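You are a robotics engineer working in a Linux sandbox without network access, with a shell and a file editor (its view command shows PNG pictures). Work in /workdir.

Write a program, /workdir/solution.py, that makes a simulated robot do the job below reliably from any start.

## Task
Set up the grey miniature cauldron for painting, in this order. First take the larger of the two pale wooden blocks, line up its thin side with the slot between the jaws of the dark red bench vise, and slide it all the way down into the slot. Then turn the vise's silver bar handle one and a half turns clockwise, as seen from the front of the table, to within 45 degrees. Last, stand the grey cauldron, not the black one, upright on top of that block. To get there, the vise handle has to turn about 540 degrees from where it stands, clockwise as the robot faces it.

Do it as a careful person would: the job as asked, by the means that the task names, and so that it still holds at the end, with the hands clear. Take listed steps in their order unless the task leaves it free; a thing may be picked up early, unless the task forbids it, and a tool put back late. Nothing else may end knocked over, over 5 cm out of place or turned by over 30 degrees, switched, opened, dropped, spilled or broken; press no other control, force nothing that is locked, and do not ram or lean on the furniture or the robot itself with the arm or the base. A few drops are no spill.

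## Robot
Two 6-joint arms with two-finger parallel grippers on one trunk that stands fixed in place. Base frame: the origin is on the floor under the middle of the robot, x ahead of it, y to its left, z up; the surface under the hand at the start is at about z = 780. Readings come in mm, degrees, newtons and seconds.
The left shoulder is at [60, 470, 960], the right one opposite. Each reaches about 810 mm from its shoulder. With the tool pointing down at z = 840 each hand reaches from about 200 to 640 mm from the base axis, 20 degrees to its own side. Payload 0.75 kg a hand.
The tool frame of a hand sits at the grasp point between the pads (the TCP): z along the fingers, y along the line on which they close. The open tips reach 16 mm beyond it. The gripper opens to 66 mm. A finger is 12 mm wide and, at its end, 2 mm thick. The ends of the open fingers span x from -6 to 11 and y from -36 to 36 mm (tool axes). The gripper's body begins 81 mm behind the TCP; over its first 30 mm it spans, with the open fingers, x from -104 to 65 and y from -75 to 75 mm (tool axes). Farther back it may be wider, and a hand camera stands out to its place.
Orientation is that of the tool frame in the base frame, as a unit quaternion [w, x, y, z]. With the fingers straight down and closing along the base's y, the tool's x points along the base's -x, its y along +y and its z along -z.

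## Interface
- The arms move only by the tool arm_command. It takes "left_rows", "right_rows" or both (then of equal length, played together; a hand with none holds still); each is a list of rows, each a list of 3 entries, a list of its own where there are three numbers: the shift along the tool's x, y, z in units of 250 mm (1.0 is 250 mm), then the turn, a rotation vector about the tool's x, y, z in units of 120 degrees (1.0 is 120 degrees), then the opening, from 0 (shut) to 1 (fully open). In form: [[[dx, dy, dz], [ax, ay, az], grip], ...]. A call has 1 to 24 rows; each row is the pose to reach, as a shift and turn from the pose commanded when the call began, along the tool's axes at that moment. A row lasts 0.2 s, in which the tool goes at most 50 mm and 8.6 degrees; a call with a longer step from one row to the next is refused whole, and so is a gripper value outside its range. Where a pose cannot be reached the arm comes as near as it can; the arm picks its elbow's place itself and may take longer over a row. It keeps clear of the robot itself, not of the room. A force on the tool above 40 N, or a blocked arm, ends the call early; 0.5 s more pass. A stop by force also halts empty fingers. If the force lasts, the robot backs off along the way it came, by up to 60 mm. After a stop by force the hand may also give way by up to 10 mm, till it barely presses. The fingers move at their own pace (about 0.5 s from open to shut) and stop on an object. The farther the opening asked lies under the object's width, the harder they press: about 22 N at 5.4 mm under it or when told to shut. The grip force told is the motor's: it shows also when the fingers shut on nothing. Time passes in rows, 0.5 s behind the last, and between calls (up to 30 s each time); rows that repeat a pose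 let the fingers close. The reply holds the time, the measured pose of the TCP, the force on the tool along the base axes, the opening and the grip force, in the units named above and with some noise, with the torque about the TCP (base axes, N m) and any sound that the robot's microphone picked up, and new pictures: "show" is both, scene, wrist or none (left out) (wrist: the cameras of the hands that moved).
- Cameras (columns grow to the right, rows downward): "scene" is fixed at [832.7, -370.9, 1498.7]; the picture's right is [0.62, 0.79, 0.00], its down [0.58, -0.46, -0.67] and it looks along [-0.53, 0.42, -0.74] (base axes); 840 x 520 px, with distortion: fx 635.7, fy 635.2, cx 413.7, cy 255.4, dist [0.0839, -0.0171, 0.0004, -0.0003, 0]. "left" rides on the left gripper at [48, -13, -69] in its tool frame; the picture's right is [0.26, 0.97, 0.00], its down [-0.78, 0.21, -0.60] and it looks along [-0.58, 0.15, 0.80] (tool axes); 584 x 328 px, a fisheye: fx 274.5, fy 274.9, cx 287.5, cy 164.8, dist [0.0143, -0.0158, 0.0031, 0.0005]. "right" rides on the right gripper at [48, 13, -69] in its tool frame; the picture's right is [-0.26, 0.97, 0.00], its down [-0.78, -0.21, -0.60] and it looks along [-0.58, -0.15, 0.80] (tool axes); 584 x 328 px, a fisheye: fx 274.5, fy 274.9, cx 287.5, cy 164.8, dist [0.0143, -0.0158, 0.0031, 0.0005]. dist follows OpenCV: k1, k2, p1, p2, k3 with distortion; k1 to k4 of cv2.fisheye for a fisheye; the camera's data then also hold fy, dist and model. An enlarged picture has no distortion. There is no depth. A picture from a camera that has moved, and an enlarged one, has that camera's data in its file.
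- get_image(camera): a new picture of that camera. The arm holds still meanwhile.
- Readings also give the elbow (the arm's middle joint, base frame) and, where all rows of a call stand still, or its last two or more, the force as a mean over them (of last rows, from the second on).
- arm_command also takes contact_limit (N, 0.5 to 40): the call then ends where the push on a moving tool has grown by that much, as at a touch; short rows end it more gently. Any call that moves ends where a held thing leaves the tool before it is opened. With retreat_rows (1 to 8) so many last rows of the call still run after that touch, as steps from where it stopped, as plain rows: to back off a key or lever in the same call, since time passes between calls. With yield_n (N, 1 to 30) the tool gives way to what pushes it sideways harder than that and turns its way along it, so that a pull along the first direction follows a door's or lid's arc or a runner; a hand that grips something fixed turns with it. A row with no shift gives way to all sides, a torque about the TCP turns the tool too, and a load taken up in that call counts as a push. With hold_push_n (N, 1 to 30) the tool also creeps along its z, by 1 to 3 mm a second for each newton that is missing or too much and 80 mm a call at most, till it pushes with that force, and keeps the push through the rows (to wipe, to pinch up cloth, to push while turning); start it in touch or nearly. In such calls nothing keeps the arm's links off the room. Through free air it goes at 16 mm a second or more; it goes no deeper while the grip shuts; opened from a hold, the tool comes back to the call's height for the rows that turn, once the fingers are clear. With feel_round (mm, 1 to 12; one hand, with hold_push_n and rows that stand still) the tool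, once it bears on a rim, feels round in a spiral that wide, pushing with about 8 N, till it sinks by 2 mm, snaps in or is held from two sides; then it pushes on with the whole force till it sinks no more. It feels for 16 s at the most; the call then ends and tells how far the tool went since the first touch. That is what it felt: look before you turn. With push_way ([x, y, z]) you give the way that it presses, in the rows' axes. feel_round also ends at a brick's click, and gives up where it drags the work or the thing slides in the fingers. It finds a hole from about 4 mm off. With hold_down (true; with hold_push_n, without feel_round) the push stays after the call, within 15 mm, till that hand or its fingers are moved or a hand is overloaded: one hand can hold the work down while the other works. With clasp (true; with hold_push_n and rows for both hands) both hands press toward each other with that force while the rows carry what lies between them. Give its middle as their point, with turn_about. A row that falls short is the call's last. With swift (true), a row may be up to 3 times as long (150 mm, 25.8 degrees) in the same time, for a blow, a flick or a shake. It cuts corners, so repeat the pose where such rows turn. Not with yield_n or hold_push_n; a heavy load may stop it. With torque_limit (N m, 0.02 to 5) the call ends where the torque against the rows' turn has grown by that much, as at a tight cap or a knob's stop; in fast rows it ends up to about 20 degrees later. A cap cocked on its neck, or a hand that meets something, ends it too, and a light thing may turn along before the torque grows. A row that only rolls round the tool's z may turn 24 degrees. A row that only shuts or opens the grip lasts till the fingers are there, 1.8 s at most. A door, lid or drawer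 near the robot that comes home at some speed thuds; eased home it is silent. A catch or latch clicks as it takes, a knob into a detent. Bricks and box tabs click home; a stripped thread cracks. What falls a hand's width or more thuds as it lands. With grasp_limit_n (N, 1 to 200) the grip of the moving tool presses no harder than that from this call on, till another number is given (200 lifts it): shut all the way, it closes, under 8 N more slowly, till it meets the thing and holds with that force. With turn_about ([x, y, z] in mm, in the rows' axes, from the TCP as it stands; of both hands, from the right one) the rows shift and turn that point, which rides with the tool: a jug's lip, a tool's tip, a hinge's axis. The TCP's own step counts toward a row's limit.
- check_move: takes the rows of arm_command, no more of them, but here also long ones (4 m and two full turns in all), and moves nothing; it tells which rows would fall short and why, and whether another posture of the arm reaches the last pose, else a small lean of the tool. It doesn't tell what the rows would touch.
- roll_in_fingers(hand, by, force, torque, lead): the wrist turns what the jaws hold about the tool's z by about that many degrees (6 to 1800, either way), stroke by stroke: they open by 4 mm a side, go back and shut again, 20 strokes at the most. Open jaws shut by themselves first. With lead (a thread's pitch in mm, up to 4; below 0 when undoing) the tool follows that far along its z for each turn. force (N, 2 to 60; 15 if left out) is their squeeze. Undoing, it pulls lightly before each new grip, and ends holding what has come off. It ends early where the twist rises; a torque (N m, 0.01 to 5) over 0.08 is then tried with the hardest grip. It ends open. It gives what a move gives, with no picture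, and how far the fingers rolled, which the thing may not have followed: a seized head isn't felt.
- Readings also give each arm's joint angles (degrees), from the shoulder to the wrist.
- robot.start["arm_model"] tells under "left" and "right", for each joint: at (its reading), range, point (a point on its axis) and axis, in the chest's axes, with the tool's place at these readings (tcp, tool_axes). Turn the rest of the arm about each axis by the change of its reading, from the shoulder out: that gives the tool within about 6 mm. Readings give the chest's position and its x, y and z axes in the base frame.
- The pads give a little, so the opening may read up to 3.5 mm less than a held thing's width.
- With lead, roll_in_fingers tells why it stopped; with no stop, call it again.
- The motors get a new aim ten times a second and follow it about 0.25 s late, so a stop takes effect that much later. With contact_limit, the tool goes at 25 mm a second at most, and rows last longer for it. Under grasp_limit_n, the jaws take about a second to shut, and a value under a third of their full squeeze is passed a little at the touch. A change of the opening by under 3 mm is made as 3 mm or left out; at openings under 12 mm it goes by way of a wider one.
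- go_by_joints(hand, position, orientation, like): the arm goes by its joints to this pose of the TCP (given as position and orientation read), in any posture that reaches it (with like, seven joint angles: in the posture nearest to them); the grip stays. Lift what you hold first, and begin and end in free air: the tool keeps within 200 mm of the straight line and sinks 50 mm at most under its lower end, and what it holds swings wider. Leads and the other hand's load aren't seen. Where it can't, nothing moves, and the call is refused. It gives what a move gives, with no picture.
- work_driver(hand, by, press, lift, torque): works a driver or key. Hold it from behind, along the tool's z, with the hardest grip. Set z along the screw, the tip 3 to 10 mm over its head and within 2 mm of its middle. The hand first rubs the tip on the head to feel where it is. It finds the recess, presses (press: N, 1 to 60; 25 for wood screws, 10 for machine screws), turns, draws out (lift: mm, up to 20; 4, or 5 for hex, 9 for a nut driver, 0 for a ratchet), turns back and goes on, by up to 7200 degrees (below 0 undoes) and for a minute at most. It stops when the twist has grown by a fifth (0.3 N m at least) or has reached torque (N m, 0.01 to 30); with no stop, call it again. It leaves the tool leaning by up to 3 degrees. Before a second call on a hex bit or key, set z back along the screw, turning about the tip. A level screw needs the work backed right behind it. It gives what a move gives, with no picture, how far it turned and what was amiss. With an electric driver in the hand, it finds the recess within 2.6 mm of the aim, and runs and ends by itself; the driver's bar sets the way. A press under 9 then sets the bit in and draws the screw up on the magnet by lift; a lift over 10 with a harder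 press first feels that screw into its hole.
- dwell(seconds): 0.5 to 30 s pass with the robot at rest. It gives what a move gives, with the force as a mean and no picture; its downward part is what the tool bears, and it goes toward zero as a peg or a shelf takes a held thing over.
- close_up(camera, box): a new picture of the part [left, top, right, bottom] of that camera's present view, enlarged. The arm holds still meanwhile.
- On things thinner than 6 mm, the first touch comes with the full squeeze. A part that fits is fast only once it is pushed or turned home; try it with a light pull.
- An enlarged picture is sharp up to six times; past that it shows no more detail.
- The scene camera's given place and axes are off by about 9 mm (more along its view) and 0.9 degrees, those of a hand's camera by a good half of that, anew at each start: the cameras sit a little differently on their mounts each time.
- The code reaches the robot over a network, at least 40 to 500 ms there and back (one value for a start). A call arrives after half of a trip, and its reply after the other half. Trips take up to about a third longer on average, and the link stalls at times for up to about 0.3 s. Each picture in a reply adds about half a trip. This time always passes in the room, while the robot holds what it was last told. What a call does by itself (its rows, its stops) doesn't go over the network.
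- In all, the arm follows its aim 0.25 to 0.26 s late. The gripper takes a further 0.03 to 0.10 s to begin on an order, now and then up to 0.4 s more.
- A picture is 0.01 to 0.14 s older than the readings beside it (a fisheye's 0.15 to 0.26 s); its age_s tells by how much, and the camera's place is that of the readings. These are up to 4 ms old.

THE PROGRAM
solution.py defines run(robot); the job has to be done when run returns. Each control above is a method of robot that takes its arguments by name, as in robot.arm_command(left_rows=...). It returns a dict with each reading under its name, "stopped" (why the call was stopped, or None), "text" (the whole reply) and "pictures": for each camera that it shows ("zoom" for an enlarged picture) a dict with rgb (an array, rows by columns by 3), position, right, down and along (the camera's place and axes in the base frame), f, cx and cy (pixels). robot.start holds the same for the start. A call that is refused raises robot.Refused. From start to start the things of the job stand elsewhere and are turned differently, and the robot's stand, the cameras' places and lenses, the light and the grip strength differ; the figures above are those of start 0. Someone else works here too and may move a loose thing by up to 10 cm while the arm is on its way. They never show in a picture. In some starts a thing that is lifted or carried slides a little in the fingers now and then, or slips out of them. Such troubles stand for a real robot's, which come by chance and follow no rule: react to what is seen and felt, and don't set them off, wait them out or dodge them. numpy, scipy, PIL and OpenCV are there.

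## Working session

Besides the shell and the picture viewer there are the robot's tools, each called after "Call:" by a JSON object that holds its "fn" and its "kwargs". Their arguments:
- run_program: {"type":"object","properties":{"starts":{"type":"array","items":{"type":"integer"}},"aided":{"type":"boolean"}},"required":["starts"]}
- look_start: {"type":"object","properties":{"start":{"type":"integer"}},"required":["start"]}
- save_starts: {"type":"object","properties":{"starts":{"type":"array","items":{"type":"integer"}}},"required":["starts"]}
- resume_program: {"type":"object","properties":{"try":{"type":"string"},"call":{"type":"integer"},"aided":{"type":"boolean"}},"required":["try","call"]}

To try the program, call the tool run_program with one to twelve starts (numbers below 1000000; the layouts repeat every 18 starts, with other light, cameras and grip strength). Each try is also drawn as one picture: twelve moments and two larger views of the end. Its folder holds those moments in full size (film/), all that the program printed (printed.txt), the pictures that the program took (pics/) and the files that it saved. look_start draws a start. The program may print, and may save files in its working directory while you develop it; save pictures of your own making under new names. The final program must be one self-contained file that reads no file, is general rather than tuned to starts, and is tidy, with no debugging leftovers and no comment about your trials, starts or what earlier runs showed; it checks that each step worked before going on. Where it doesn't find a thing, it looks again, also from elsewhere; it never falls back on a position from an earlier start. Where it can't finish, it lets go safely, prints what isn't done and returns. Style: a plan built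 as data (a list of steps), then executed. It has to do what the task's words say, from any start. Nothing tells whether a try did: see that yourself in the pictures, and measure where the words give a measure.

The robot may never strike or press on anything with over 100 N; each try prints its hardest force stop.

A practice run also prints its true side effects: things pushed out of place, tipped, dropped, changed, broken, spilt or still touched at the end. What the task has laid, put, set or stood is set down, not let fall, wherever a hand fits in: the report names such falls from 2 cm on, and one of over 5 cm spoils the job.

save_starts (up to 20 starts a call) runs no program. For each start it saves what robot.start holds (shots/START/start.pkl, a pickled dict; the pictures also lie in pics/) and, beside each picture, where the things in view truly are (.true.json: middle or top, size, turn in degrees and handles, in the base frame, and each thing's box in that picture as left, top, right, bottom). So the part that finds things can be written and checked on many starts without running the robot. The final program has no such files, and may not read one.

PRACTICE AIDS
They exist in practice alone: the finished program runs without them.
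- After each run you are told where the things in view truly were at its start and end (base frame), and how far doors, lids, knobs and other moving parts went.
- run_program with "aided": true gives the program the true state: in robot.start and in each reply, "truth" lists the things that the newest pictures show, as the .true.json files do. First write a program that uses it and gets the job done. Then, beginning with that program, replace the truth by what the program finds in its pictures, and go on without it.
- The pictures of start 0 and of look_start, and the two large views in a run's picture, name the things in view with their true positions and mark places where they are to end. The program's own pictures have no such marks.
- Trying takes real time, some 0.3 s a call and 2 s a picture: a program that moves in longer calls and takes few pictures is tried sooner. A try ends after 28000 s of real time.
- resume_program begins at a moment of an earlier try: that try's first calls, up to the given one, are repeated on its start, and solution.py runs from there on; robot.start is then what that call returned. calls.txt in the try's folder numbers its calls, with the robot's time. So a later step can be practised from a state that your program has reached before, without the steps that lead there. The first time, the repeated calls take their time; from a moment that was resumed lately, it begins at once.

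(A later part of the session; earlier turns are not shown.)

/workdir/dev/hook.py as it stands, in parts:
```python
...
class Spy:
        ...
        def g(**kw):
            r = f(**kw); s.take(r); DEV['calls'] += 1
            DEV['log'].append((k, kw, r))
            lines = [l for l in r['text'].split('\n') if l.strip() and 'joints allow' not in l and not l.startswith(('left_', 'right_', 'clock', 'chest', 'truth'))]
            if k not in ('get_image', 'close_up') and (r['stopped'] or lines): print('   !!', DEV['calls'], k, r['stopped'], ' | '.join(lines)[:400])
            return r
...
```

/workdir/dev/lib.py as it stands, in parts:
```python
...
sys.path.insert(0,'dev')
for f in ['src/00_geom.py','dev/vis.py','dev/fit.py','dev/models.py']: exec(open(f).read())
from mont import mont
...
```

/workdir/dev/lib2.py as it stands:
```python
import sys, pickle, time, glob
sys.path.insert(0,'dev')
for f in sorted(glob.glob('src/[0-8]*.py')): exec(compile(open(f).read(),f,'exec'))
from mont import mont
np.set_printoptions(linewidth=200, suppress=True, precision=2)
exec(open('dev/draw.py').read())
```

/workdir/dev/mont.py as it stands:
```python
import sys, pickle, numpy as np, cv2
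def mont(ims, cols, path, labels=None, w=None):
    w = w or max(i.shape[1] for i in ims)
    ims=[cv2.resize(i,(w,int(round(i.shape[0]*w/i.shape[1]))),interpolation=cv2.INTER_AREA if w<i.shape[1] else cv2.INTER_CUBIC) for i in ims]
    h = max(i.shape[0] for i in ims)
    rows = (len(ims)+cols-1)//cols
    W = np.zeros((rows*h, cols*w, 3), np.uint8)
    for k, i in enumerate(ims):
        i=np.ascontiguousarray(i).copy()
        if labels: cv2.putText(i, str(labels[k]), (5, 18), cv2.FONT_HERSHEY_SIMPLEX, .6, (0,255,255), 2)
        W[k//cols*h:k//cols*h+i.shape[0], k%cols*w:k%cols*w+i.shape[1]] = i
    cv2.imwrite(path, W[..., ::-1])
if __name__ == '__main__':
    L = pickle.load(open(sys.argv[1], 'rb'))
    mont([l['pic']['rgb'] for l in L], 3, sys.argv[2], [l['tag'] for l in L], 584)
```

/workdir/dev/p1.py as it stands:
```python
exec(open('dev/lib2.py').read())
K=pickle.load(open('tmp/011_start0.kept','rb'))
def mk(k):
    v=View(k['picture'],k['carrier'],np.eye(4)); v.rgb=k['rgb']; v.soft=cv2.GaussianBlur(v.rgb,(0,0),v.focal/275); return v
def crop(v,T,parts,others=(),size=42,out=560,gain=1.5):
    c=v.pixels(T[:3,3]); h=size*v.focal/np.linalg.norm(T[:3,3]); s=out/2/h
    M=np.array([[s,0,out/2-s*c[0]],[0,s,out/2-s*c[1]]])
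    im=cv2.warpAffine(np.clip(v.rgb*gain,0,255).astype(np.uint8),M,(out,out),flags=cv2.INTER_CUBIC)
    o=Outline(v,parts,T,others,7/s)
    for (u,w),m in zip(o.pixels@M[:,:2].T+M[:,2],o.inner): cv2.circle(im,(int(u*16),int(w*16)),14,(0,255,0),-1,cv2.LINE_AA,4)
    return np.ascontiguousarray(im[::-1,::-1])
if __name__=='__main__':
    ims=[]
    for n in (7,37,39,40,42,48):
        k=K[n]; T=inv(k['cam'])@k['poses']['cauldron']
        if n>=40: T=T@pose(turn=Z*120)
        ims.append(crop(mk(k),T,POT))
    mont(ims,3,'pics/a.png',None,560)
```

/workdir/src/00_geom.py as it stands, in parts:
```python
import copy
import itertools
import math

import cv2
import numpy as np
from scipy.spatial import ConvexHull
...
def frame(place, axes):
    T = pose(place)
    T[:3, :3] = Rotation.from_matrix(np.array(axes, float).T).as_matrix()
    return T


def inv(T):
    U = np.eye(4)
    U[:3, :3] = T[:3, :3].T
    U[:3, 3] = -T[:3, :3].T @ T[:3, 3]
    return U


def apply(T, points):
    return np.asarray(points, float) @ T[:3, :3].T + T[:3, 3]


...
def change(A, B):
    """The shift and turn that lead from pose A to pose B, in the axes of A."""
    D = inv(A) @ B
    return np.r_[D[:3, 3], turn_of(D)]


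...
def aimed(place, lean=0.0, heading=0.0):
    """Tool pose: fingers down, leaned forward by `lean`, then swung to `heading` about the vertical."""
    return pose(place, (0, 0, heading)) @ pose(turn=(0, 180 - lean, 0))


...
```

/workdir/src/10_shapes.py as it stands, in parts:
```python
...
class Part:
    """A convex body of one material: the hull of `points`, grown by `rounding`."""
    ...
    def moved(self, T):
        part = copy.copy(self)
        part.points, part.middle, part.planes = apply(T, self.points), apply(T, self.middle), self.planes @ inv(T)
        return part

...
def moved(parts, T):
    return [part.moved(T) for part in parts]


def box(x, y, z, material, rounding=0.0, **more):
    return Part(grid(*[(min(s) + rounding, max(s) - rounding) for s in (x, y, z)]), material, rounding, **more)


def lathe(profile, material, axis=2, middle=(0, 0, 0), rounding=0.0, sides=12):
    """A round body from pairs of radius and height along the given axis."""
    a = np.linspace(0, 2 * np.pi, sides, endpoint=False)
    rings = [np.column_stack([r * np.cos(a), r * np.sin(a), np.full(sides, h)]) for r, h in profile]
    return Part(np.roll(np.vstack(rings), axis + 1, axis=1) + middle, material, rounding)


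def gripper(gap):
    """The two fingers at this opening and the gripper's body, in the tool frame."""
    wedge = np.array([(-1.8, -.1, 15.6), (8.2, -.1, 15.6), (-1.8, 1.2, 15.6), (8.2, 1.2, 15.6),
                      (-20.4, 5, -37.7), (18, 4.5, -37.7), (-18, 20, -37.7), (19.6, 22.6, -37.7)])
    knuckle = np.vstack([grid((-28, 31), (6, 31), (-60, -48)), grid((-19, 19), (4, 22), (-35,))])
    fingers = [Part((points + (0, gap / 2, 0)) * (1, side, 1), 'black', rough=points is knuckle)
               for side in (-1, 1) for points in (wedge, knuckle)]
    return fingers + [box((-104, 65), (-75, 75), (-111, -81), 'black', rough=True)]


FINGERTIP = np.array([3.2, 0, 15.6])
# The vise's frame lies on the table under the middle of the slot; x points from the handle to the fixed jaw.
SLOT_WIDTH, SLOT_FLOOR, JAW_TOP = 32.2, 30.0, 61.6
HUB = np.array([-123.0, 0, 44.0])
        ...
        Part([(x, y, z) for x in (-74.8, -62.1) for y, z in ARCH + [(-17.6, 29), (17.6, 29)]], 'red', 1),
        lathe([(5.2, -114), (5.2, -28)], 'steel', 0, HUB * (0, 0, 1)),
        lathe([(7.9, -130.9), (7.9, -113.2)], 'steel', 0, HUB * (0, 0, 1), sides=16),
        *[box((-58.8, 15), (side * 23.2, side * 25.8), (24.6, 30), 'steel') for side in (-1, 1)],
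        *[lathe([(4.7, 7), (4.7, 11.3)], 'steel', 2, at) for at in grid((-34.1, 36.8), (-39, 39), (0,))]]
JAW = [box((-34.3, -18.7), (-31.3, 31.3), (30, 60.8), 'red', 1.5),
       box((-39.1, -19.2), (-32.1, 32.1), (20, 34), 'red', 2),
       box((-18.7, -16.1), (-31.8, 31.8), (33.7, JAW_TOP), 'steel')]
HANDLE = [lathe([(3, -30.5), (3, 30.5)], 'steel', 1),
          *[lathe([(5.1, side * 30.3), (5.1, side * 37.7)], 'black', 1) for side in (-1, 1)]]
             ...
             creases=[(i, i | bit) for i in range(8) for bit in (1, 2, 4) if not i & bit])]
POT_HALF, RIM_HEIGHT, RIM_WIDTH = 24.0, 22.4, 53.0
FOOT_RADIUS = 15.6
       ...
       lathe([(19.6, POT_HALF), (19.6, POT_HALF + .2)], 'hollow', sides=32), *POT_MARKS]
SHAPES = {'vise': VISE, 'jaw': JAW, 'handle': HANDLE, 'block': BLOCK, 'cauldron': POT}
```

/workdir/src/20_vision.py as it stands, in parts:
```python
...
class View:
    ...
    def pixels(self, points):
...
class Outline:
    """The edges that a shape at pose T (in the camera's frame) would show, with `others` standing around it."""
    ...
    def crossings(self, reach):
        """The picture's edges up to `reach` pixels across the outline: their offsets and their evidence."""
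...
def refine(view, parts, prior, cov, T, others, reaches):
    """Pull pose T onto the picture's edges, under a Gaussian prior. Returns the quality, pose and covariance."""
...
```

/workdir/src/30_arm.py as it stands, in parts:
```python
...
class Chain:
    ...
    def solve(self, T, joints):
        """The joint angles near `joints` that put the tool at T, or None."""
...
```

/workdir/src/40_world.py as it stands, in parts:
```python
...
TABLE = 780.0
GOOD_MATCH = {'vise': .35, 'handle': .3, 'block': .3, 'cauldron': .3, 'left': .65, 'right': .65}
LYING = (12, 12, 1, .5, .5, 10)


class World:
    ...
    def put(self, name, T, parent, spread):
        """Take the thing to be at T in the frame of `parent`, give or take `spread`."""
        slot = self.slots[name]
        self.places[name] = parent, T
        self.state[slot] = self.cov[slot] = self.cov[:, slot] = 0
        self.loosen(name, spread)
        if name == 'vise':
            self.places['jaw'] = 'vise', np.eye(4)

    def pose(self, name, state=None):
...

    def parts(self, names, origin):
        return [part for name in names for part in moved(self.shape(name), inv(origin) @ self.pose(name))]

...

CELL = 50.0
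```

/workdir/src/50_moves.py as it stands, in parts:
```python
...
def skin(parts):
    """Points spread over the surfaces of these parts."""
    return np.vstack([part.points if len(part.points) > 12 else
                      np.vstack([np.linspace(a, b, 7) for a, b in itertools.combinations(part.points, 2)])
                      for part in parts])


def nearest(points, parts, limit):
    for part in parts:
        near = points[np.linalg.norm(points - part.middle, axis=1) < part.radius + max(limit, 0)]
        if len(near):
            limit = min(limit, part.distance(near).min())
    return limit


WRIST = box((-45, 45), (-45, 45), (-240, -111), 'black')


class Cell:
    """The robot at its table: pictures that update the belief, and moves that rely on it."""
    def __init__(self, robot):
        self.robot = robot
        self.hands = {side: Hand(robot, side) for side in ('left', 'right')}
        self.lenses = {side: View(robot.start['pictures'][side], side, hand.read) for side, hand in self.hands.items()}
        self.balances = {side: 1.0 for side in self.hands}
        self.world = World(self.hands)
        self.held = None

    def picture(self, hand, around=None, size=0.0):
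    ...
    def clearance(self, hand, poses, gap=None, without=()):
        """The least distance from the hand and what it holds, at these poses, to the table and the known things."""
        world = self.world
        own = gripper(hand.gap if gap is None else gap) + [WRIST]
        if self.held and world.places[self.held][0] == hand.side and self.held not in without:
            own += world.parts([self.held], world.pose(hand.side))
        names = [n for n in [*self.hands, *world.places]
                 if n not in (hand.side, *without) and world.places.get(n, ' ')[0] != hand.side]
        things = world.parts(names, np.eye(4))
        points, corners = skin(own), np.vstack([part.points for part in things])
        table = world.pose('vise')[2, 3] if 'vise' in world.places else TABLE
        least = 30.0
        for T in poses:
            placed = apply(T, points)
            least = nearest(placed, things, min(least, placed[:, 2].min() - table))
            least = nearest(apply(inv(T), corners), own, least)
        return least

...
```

View /workdir/pics/a.png

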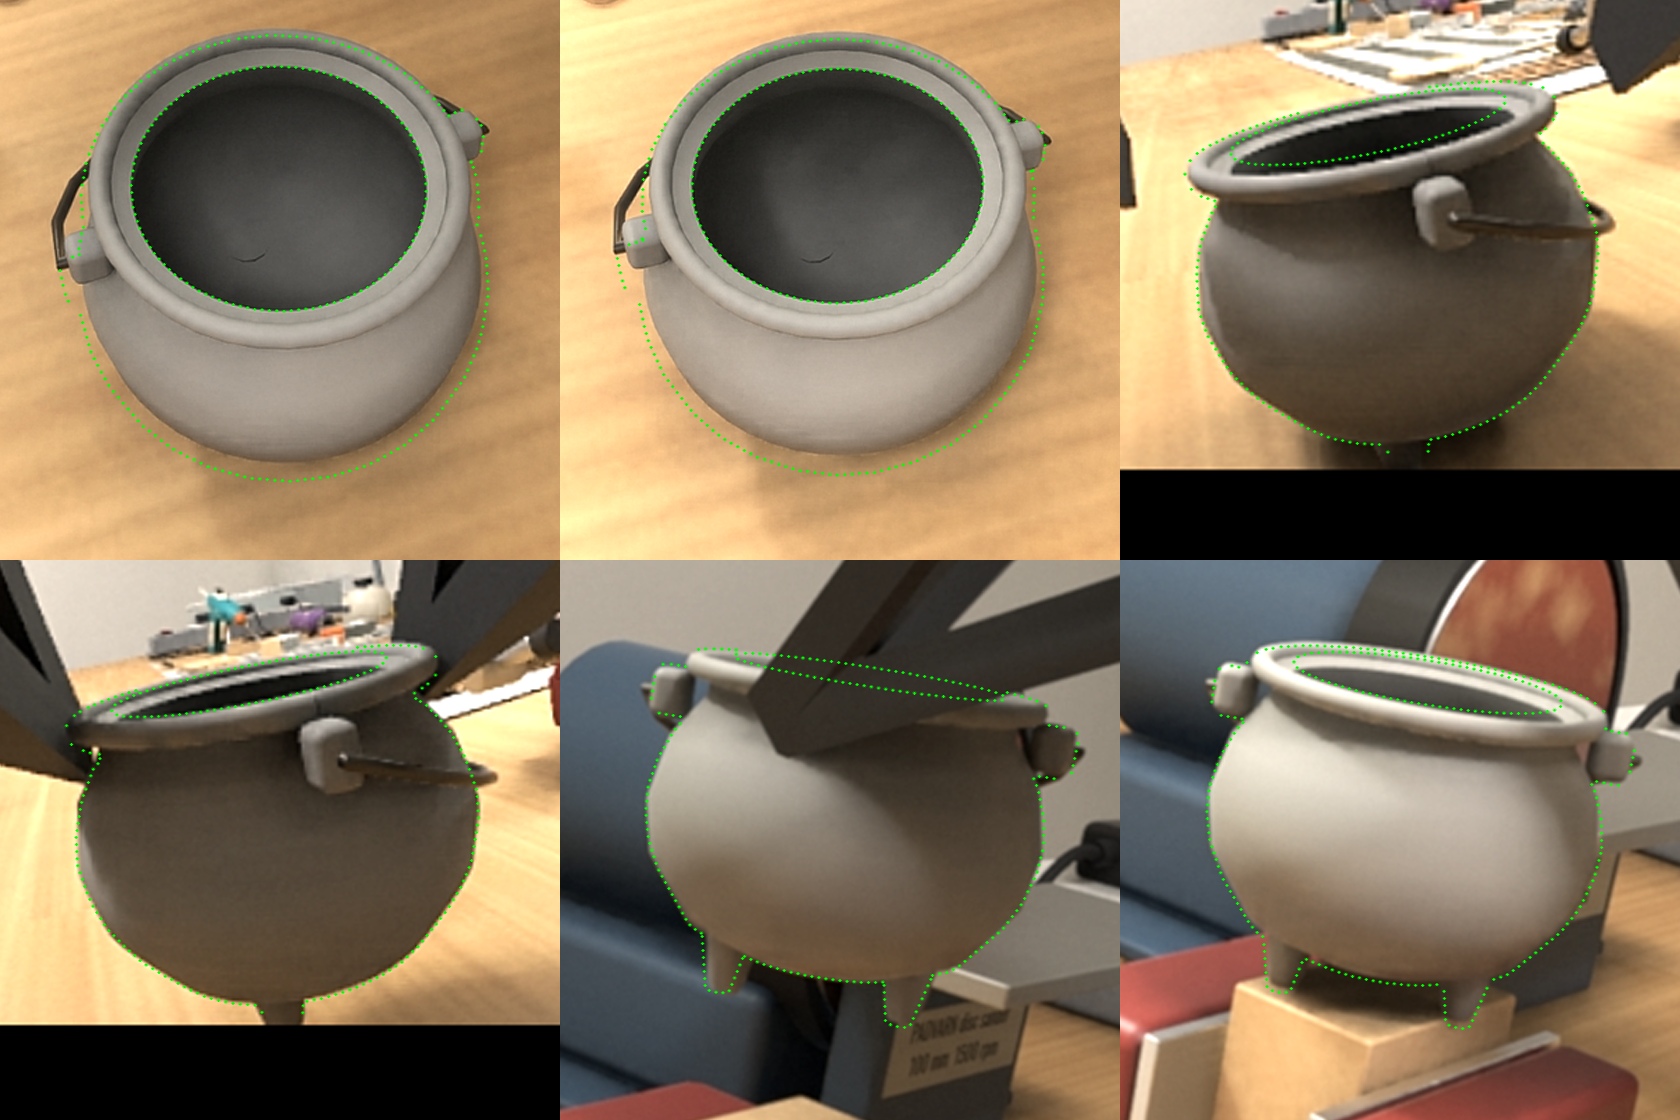

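```bash
cd /workdir; cat > dev/p2.py <<'E'
exec(open('dev/p1.py').read().split("if __name__")[0])
def pot(zh=21,rh=19.8,rr=24.9,zr=22.4,ro=1.6,fr=15.6,f0=1.8,f1=3.8,l1=30.8,lw=2.5,lz0=14.1,lz1=21.2,db=0,dz=0):
    ring=[apply(pose(turn=Z*a),(rr,0,zr)) for a in np.arange(0,361,20)]
    marks=[*[box((-lw,lw),(s*23,s*l1),(lz0,lz1),'grey',1.2) for s in(-1,1)],*[lathe([(f0,-24),(f1,-15)],'grey',2,apply(pose(turn=Z*a),(fr,0,0))) for a in(0,120,240)]]
    prof=[(13.4,-18.1),(20.8,-15),(23.1,-12),(26.1,-8),(28,-4),(29,0),(29.2,4),(28.4,8),(26.8,12),(24.2,16)]
    return [lathe([(r+db,h+dz) for r,h in prof],'grey',sides=32),lathe([(22.6,14),(23.5,zh)],'grey',sides=24),lathe([(rh,zh),(rh,zh+.2)],'hollow',sides=32),*[Part(p,'grey',ro) for p in zip(ring,ring[1:])],*marks]
data=[]
for n in (7,37,38,39,40,42,44,46,47,48):
    k=K[n]; T=inv(k['cam'])@k['poses']['cauldron']
    if n>=40: T=T@pose(turn=Z*120)
    oth=[p for h in('left','right') for p in moved(gripper(k['gaps'][h]),inv(k['cam'])@k['poses'][h])]
    data.append([n,mk(k),T,oth,T])
cov=np.diag([2,2,2,1.5,1.5,3])**2
def fitall(P):
    parts=pot(**P); qs=[]
    for d in data:
        q,d[4],_=refine(d[1],parts,d[2],cov,d[4],d[3],(3,2,1.2,.8)); qs.append(q)
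    return np.array(qs)
def resid(P,keys):
    # joint least squares of shape and poses by finite differences on nearest outline points
    from scipy.spatial import cKDTree
    parts=pot(**P); A=np.zeros((len(keys),)*2); b=np.zeros(len(keys))
    for n,v,T0,oth,T in data:
        o=Outline(v,parts,T,oth,3); sc=v.focal/np.linalg.norm(T[:3,3])
        off,score=o.crossings(max(3,1.2*sc)); g=score/(1+(off/(.6*sc))**2); want=off[g.argmax(1)]; w=g.max(1)/(.4*sc)**2
        cols=[]
        for k in keys:
            o2=Outline(v,pot(**{**P,k:P[k]+.3}),T,oth,.7); d,i=cKDTree(o2.pixels).query(o.pixels)
            c=((o2.pixels[i]-o.pixels)*o.across).sum(1)/.3; c[d>.5*sc+.6]=0; cols.append(c)
        J=np.array(cols).T
        Jp=((v.pixels(np.array([apply(T@pose(d[:3],d[3:])@inv(T),o.points) for d in np.eye(6)*.01]))-o.pixels)*o.across).sum(-1).T/.01
        Hpp=Jp.T*w@Jp+np.linalg.inv(cov)*5; Hsp=J.T*w@Jp; bp=Jp.T*w@want-np.linalg.inv(cov)*5@change(T0,T)
        A+=J.T*w@J-Hsp@np.linalg.solve(Hpp,Hsp.T); b+=J.T*w@want-Hsp@np.linalg.solve(Hpp,bp)
    return np.linalg.solve(A+np.eye(len(keys))*3,b)
P=dict(zh=21,rh=19.8,rr=24.9,zr=22.4,ro=1.6,fr=15.6,f0=1.8,f1=3.8,l1=30.8,lw=2.5,lz0=14.1,lz1=21.2,db=0,dz=0)
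keys=[k for k in P if k not in('zr',)]
for it in range(5):
    print(fitall(P)); d=resid(P,keys)
    for k,x in zip(keys,d): P[k]=round(P[k]+float(np.clip(x,-.7,.7)),2)
    print(P)
fitall(P)
for d in data: print(d[0],change(d[2],d[4]))
mont([crop(d[1],d[4],pot(**P),d[3]) for d in data if d[0] in(7,39,42,44,47,48)],3,'pics/a.png',None,500)
E
time python3 dev/p2.py
```

```text
[0.17 0.17 0.54 0.52 0.46 0.37 0.35 0.34 0.48 0.54]Traceback (most recent call last):
  File "/workdir/dev/p2.py", line 38, in <module>
    print(fitall(P)); d=resid(P,keys)
                        ~~~~~^^^^^^^^
  File "/workdir/dev/p2.py", line 32, in resid
    Hpp=Jp.T*w@Jp+np.linalg.inv(cov)*5; Hsp=J.T*w@Jp; bp=Jp.T*w@want-np.linalg.inv(cov)*5@change(T0,T)
                                                         ~~~~~~~~~~~^~~~~~~~~~~~~~~~~~~~~~~~~~~~~~~~~~
ValueError: operands could not be broadcast together with shapes (6,23) (6,) 

real	0m2.804s
user	0m4.491s
sys	0m0.495s
```

View /workdir/pics/a.png

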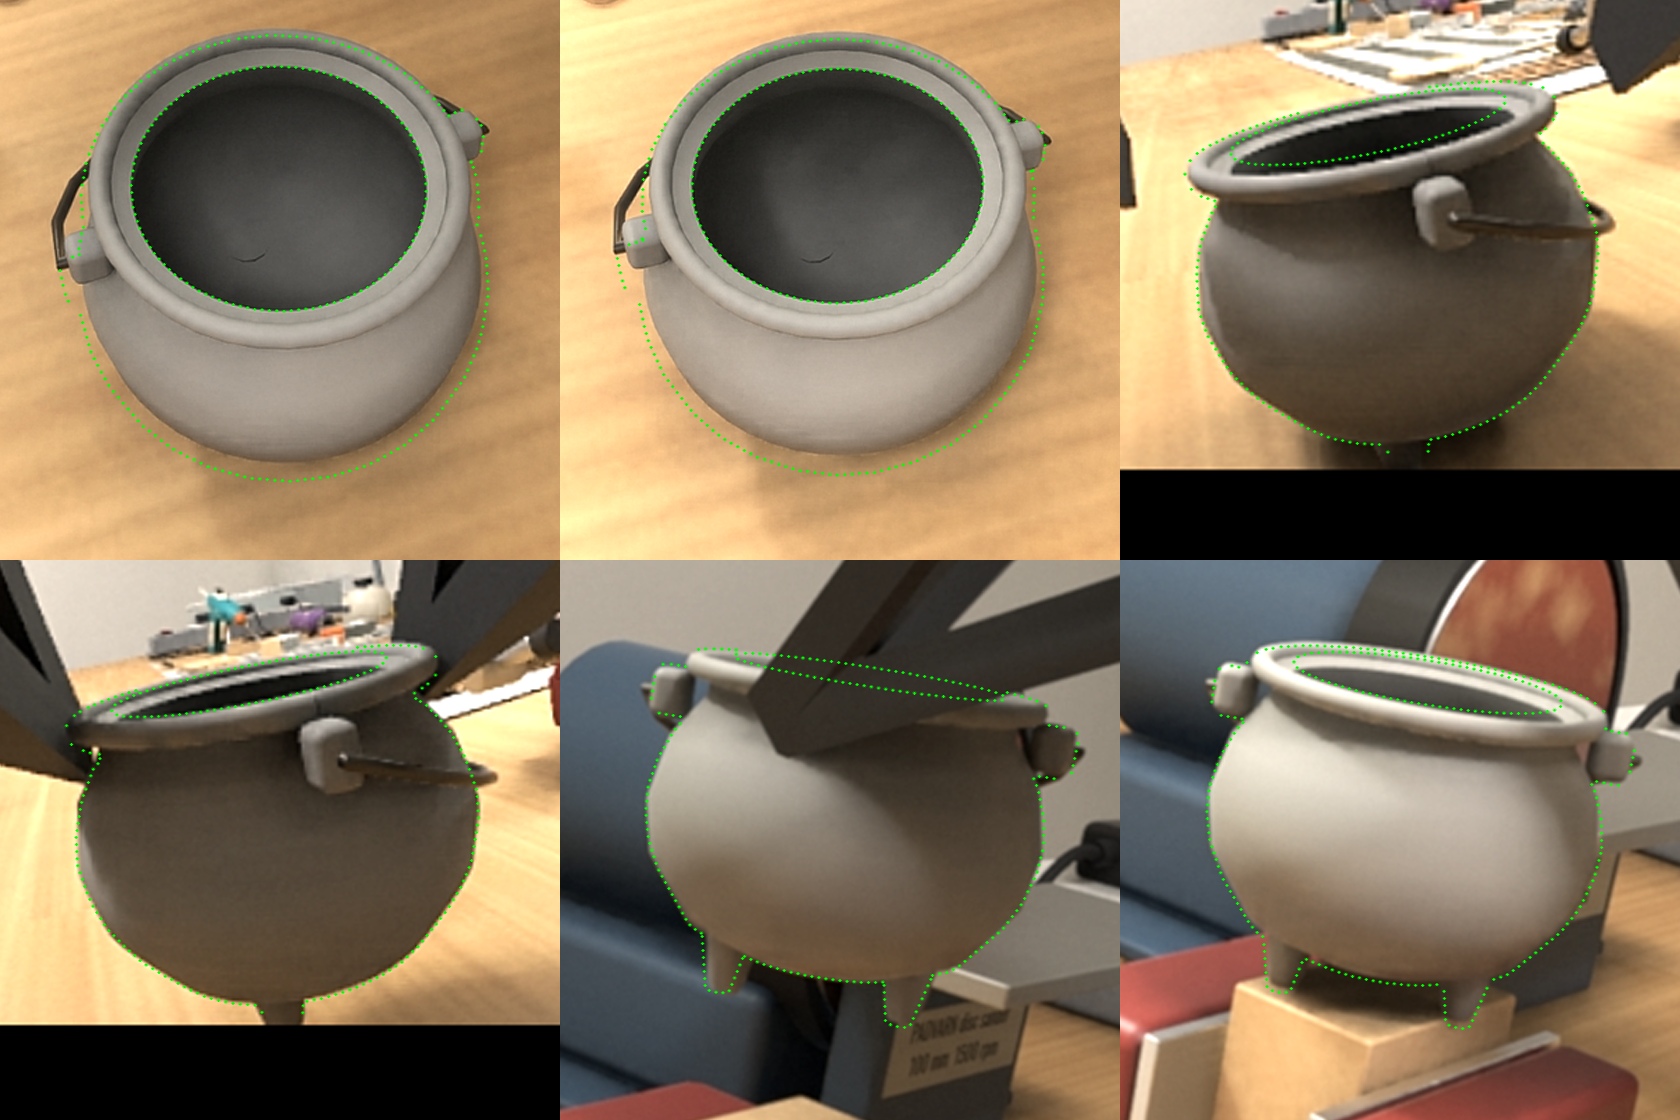

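```bash
cd /workdir; sed -i 's/want=off\[g.argmax(1)\]/want=off[np.arange(len(o)),g.argmax(1)]/; s/(3,2,1.2,.8)/(5,3,2,1.2,.8)/; s/cov=np.diag(\[2,2,2,1.5,1.5,3\])/cov=np.diag([3,3,2,1.5,1.5,3])/' dev/p2.py; time python3 dev/p2.py
```

```text
[0.34 0.35 0.56 0.52 0.46 0.38 0.35 0.34 0.49 0.55]
{'zh': 21.17, 'rh': 20.0, 'rr': 24.71, 'zr': 22.4, 'ro': 1.57, 'fr': 15.45, 'f0': 1.55, 'f1': 4.12, 'l1': 30.6, 'lw': 2.79, 'lz0': 14.13, 'lz1': 21.01, 'db': -0.14, 'dz': 0.14}
[0.49 0.5  0.63 0.61 0.48 0.36 0.36 0.36 0.59 0.49]
{'zh': 21.19, 'rh': 20.19, 'rr': 24.8, 'zr': 22.4, 'ro': 1.51, 'fr': 15.39, 'f0': 1.48, 'f1': 4.2, 'l1': 30.48, 'lw': 3.17, 'lz0': 14.04, 'lz1': 20.86, 'db': -0.22, 'dz': 0.07}
[0.59 0.59 0.67 0.63 0.48 0.37 0.36 0.35 0.62 0.45]
{'zh': 21.26, 'rh': 20.19, 'rr': 24.79, 'zr': 22.4, 'ro': 1.54, 'fr': 15.35, 'f0': 1.42, 'f1': 4.23, 'l1': 30.42, 'lw': 3.37, 'lz0': 14.13, 'lz1': 20.93, 'db': -0.24, 'dz': 0.1}
[0.59 0.59 0.69 0.64 0.48 0.37 0.35 0.36 0.64 0.44]
{'zh': 21.23, 'rh': 20.18, 'rr': 24.82, 'zr': 22.4, 'ro': 1.49, 'fr': 15.32, 'f0': 1.4, 'f1': 4.28, 'l1': 30.38, 'lw': 3.57, 'lz0': 14.11, 'lz1': 20.92, 'db': -0.26, 'dz': 0.08}
[0.59 0.59 0.67 0.64 0.49 0.37 0.34 0.36 0.63 0.43]
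{'zh': 21.28, 'rh': 20.17, 'rr': 24.78, 'zr': 22.4, 'ro': 1.53, 'fr': 15.31, 'f0': 1.34, 'f1': 4.26, 'l1': 30.35, 'lw': 3.74, 'lz0': 14.16, 'lz1': 20.95, 'db': -0.27, 'dz': 0.12}
7 [ 2.61 -1.13 -1.29  0.17  0.18 -0.56]
37 [ 2.93 -1.06 -1.28  0.08  0.06 -0.37]
38 [ 0.45  1.63 -0.14 -0.34  0.36 -0.11]
39 [-0.1  -0.41  0.02 -0.48  0.36 -0.05]
40 [-0.13 -0.76  0.19 -0.12  0.06  0.05]
42 [-1.09 -0.01  0.07 -0.43 -0.18  0.39]
44 [-0.24  0.05  0.   -0.5  -0.13  0.8 ]
46 [ 0.27  0.25  0.57 -0.27  0.23  0.52]
47 [ 0.13 -0.99  2.27  0.27  0.68 -0.09]
48 [-0.27  0.12  0.42  0.74  0.45  0.51]
real	1m4.970s
user	1m59.776s
sys	0m6.836s
```

```bash
cd /workdir; python3 - <<'E'
import re
s=open('src/10_shapes.py').read()
s=s.replace("""        lathe([(5.2, -114), (5.2, -28)], 'steel', 0, HUB * (0, 0, 1)),
        lathe([(7.9, -130.9), (7.9, -113.2)], 'steel', 0, HUB * (0, 0, 1), sides=16),
""","")
s=s.replace("""       box((-18.7, -16.1), (-31.8, 31.8), (33.7, JAW_TOP), 'steel')]
""","""       box((-18.7, -16.1), (-31.8, 31.8), (33.7, JAW_TOP), 'steel'),
       lathe([(5.2, -114), (5.2, -28)], 'steel', 0, HUB * (0, 0, 1)),
       lathe([(7.9, -130.9), (7.9, -113.2)], 'steel', 0, HUB * (0, 0, 1), sides=16)]
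""")
s=s.replace("SLOT_WIDTH, SLOT_FLOOR, JAW_TOP = 32.2, 30.0, 61.6","SLOT_FLOOR, JAW_TOP = 30.0, 61.6")
a=s.index("POT_HALF, RIM_HEIGHT"); b=s.index("SHAPES =")
s=s[:a]+"""POT_HALF, FOOT_RADIUS, RIM_HEIGHT = 24.0, 15.3, 22.4
RIM = np.array([apply(pose(turn=Z * a), (24.8, 0, RIM_HEIGHT)) for a in range(0, 361, 20)])
POT_MARKS = [*[box((-3.2, 3.2), (side * 23, side * 30.4), (14.1, 21), 'grey', 1.2) for side in (-1, 1)],
             *[lathe([(1.4, -POT_HALF), (4.2, -15)], 'grey', 2, apply(pose(turn=Z * a), X * FOOT_RADIUS))
               for a in (0, 120, 240)]]
POT = [lathe([(13.2, -18), (20.6, -15), (22.9, -12), (25.9, -8), (27.8, -4), (28.8, 0), (29, 4), (28.2, 8),
              (26.6, 12), (24, 16)], 'grey', sides=32),
       lathe([(22.6, 14), (23.5, 21.2)], 'grey', sides=24),
       lathe([(20.2, 21.2), (20.2, 21.4)], 'hollow', sides=32),
       *[Part(ends, 'grey', 1.5) for ends in zip(RIM, RIM[1:])], *POT_MARKS]
"""+s[b:]
s=s.replace("""    return fingers + [box((-104, 65), (-75, 75), (-111, -81), 'black', rough=True)]""","""    return fingers + [box((-104, 65), (-75, 75), (-111, -81), 'black', rough=True),
                      box((-45, 45), (-45, 45), (-240, -111), 'black', rough=True)]""")
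s=s.replace("The two fingers at this opening and the gripper's body, in the tool frame.","The two fingers at this opening, the gripper's body and the wrist, in the tool frame.")
s=s.replace("def gripper(gap):","@functools.lru_cache(maxsize=None)\ndef gripper(gap):")
open('src/10_shapes.py','w').write(s)
s=open('src/00_geom.py').read()
s=s.replace("import copy\nimport itertools\nimport math\n","import copy\nimport functools\nimport itertools\nimport math\nfrom typing import Callable, NamedTuple\n")
open('src/00_geom.py','w').write(s)
s=open('src/40_world.py').read()
s=s.replace("""        if name == 'vise':
            self.places['jaw'] = 'vise', np.eye(4)
""","""        if name == 'vise':
            self.places.setdefault('jaw', ('vise', np.eye(4)))
""")
s=s.replace("'cauldron': .3,","'cauldron': .26,")
s=s.replace("\n\nCELL = 50.0\n","").replace("LYING = (12, 12, 1, .5, .5, 10)\n","CELL = 50.0\n")
open('src/40_world.py','w').write(s)
s=open('src/50_moves.py').read()
s=s.replace("""WRIST = box((-45, 45), (-45, 45), (-240, -111), 'black')


""","")
s=s.replace("""        own = gripper(hand.gap if gap is None else gap) + [WRIST]
        if self.held and world.places[self.held][0] == hand.side and self.held not in without:
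            own += world.parts([self.held], world.pose(hand.side))
        names = [n for n in [*self.hands, *world.places]
                 if n not in (hand.side, *without) and world.places.get(n, ' ')[0] != hand.side]
        things = world.parts(names, np.eye(4))
        points, corners = skin(own), np.vstack([part.points for part in things])
""","""        held = [name for name in world.held_by(hand.side) if name not in without]
        own = gripper(hand.gap if gap is None else gap) + world.parts(held, world.pose(hand.side))
        things = world.parts([n for n in [*self.hands, *world.places] if n not in (hand.side, *held, *without)])
        points, corners = skin(own), np.vstack([part.points for part in things])
""")
s=s.replace("        self.held = None\n","")
open('src/50_moves.py','w').write(s)
s=open('src/40_world.py').read()
s=s.replace("    def parts(self, names, origin):","""    def held_by(self, side):
        return [name for name, (parent, _) in self.places.items() if parent == side]

    def parts(self, names, origin=np.eye(4)):""")
open('src/40_world.py','w').write(s)
E
cat > dev/q1.py <<'E'
exec(open('dev/lib2.py').read())
def with_tip_at(place, lean, heading=0.0, tip=FINGERTIP): return aimed(place, lean, heading) @ pose(-np.asarray(tip))
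def dist(A,B):
    return min(nearest(dense(A),B,30),nearest(dense(B),A,30))
def dense(parts): return np.vstack([np.vstack([np.linspace(a,b,25) for a,b in itertools.combinations(p.points[::max(1,len(p.points)//12)],2)]) for p in parts])
for depth in (7,10,12):
  out=[]
  for a in (-110,-90,-60,-30,0,30,60,75,90,105,120,126,132):
    r=np.interp(a,(100,135),(26,31))
    T=with_tip_at(apply(pose(HUB,X*a),Z*r),np.interp(a,(0,100),(58,36)),0,FINGERTIP-depth*Z)
    G=moved(gripper(0.)[:4],T)
    free=[b for b in range(-70,60,2) if dist(G,moved([HANDLE[0],HANDLE[2]],pose(HUB,X*(a+b+90))))<0]
    out.append('%d:%s hub%.1f'%(a,(min(free),max(free)) if free else None,dist(G,JAW[-2:])))
  print(depth,' | '.join(out))
E
python3 dev/q1.py
```

```text
Traceback (most recent call last):
  File "/workdir/dev/q1.py", line 1, in <module>
    exec(open('dev/lib2.py').read())
    ~~~~^^^^^^^^^^^^^^^^^^^^^^^^^^^^
  File "<string>", line 3, in <module>
  File "src/60_job.py", line 24, in <module>
    WIDTHS = {'block': 40, 'cauldron': RIM_WIDTH}
                                       ^^^^^^^^^
NameError: name 'RIM_WIDTH' is not defined
```

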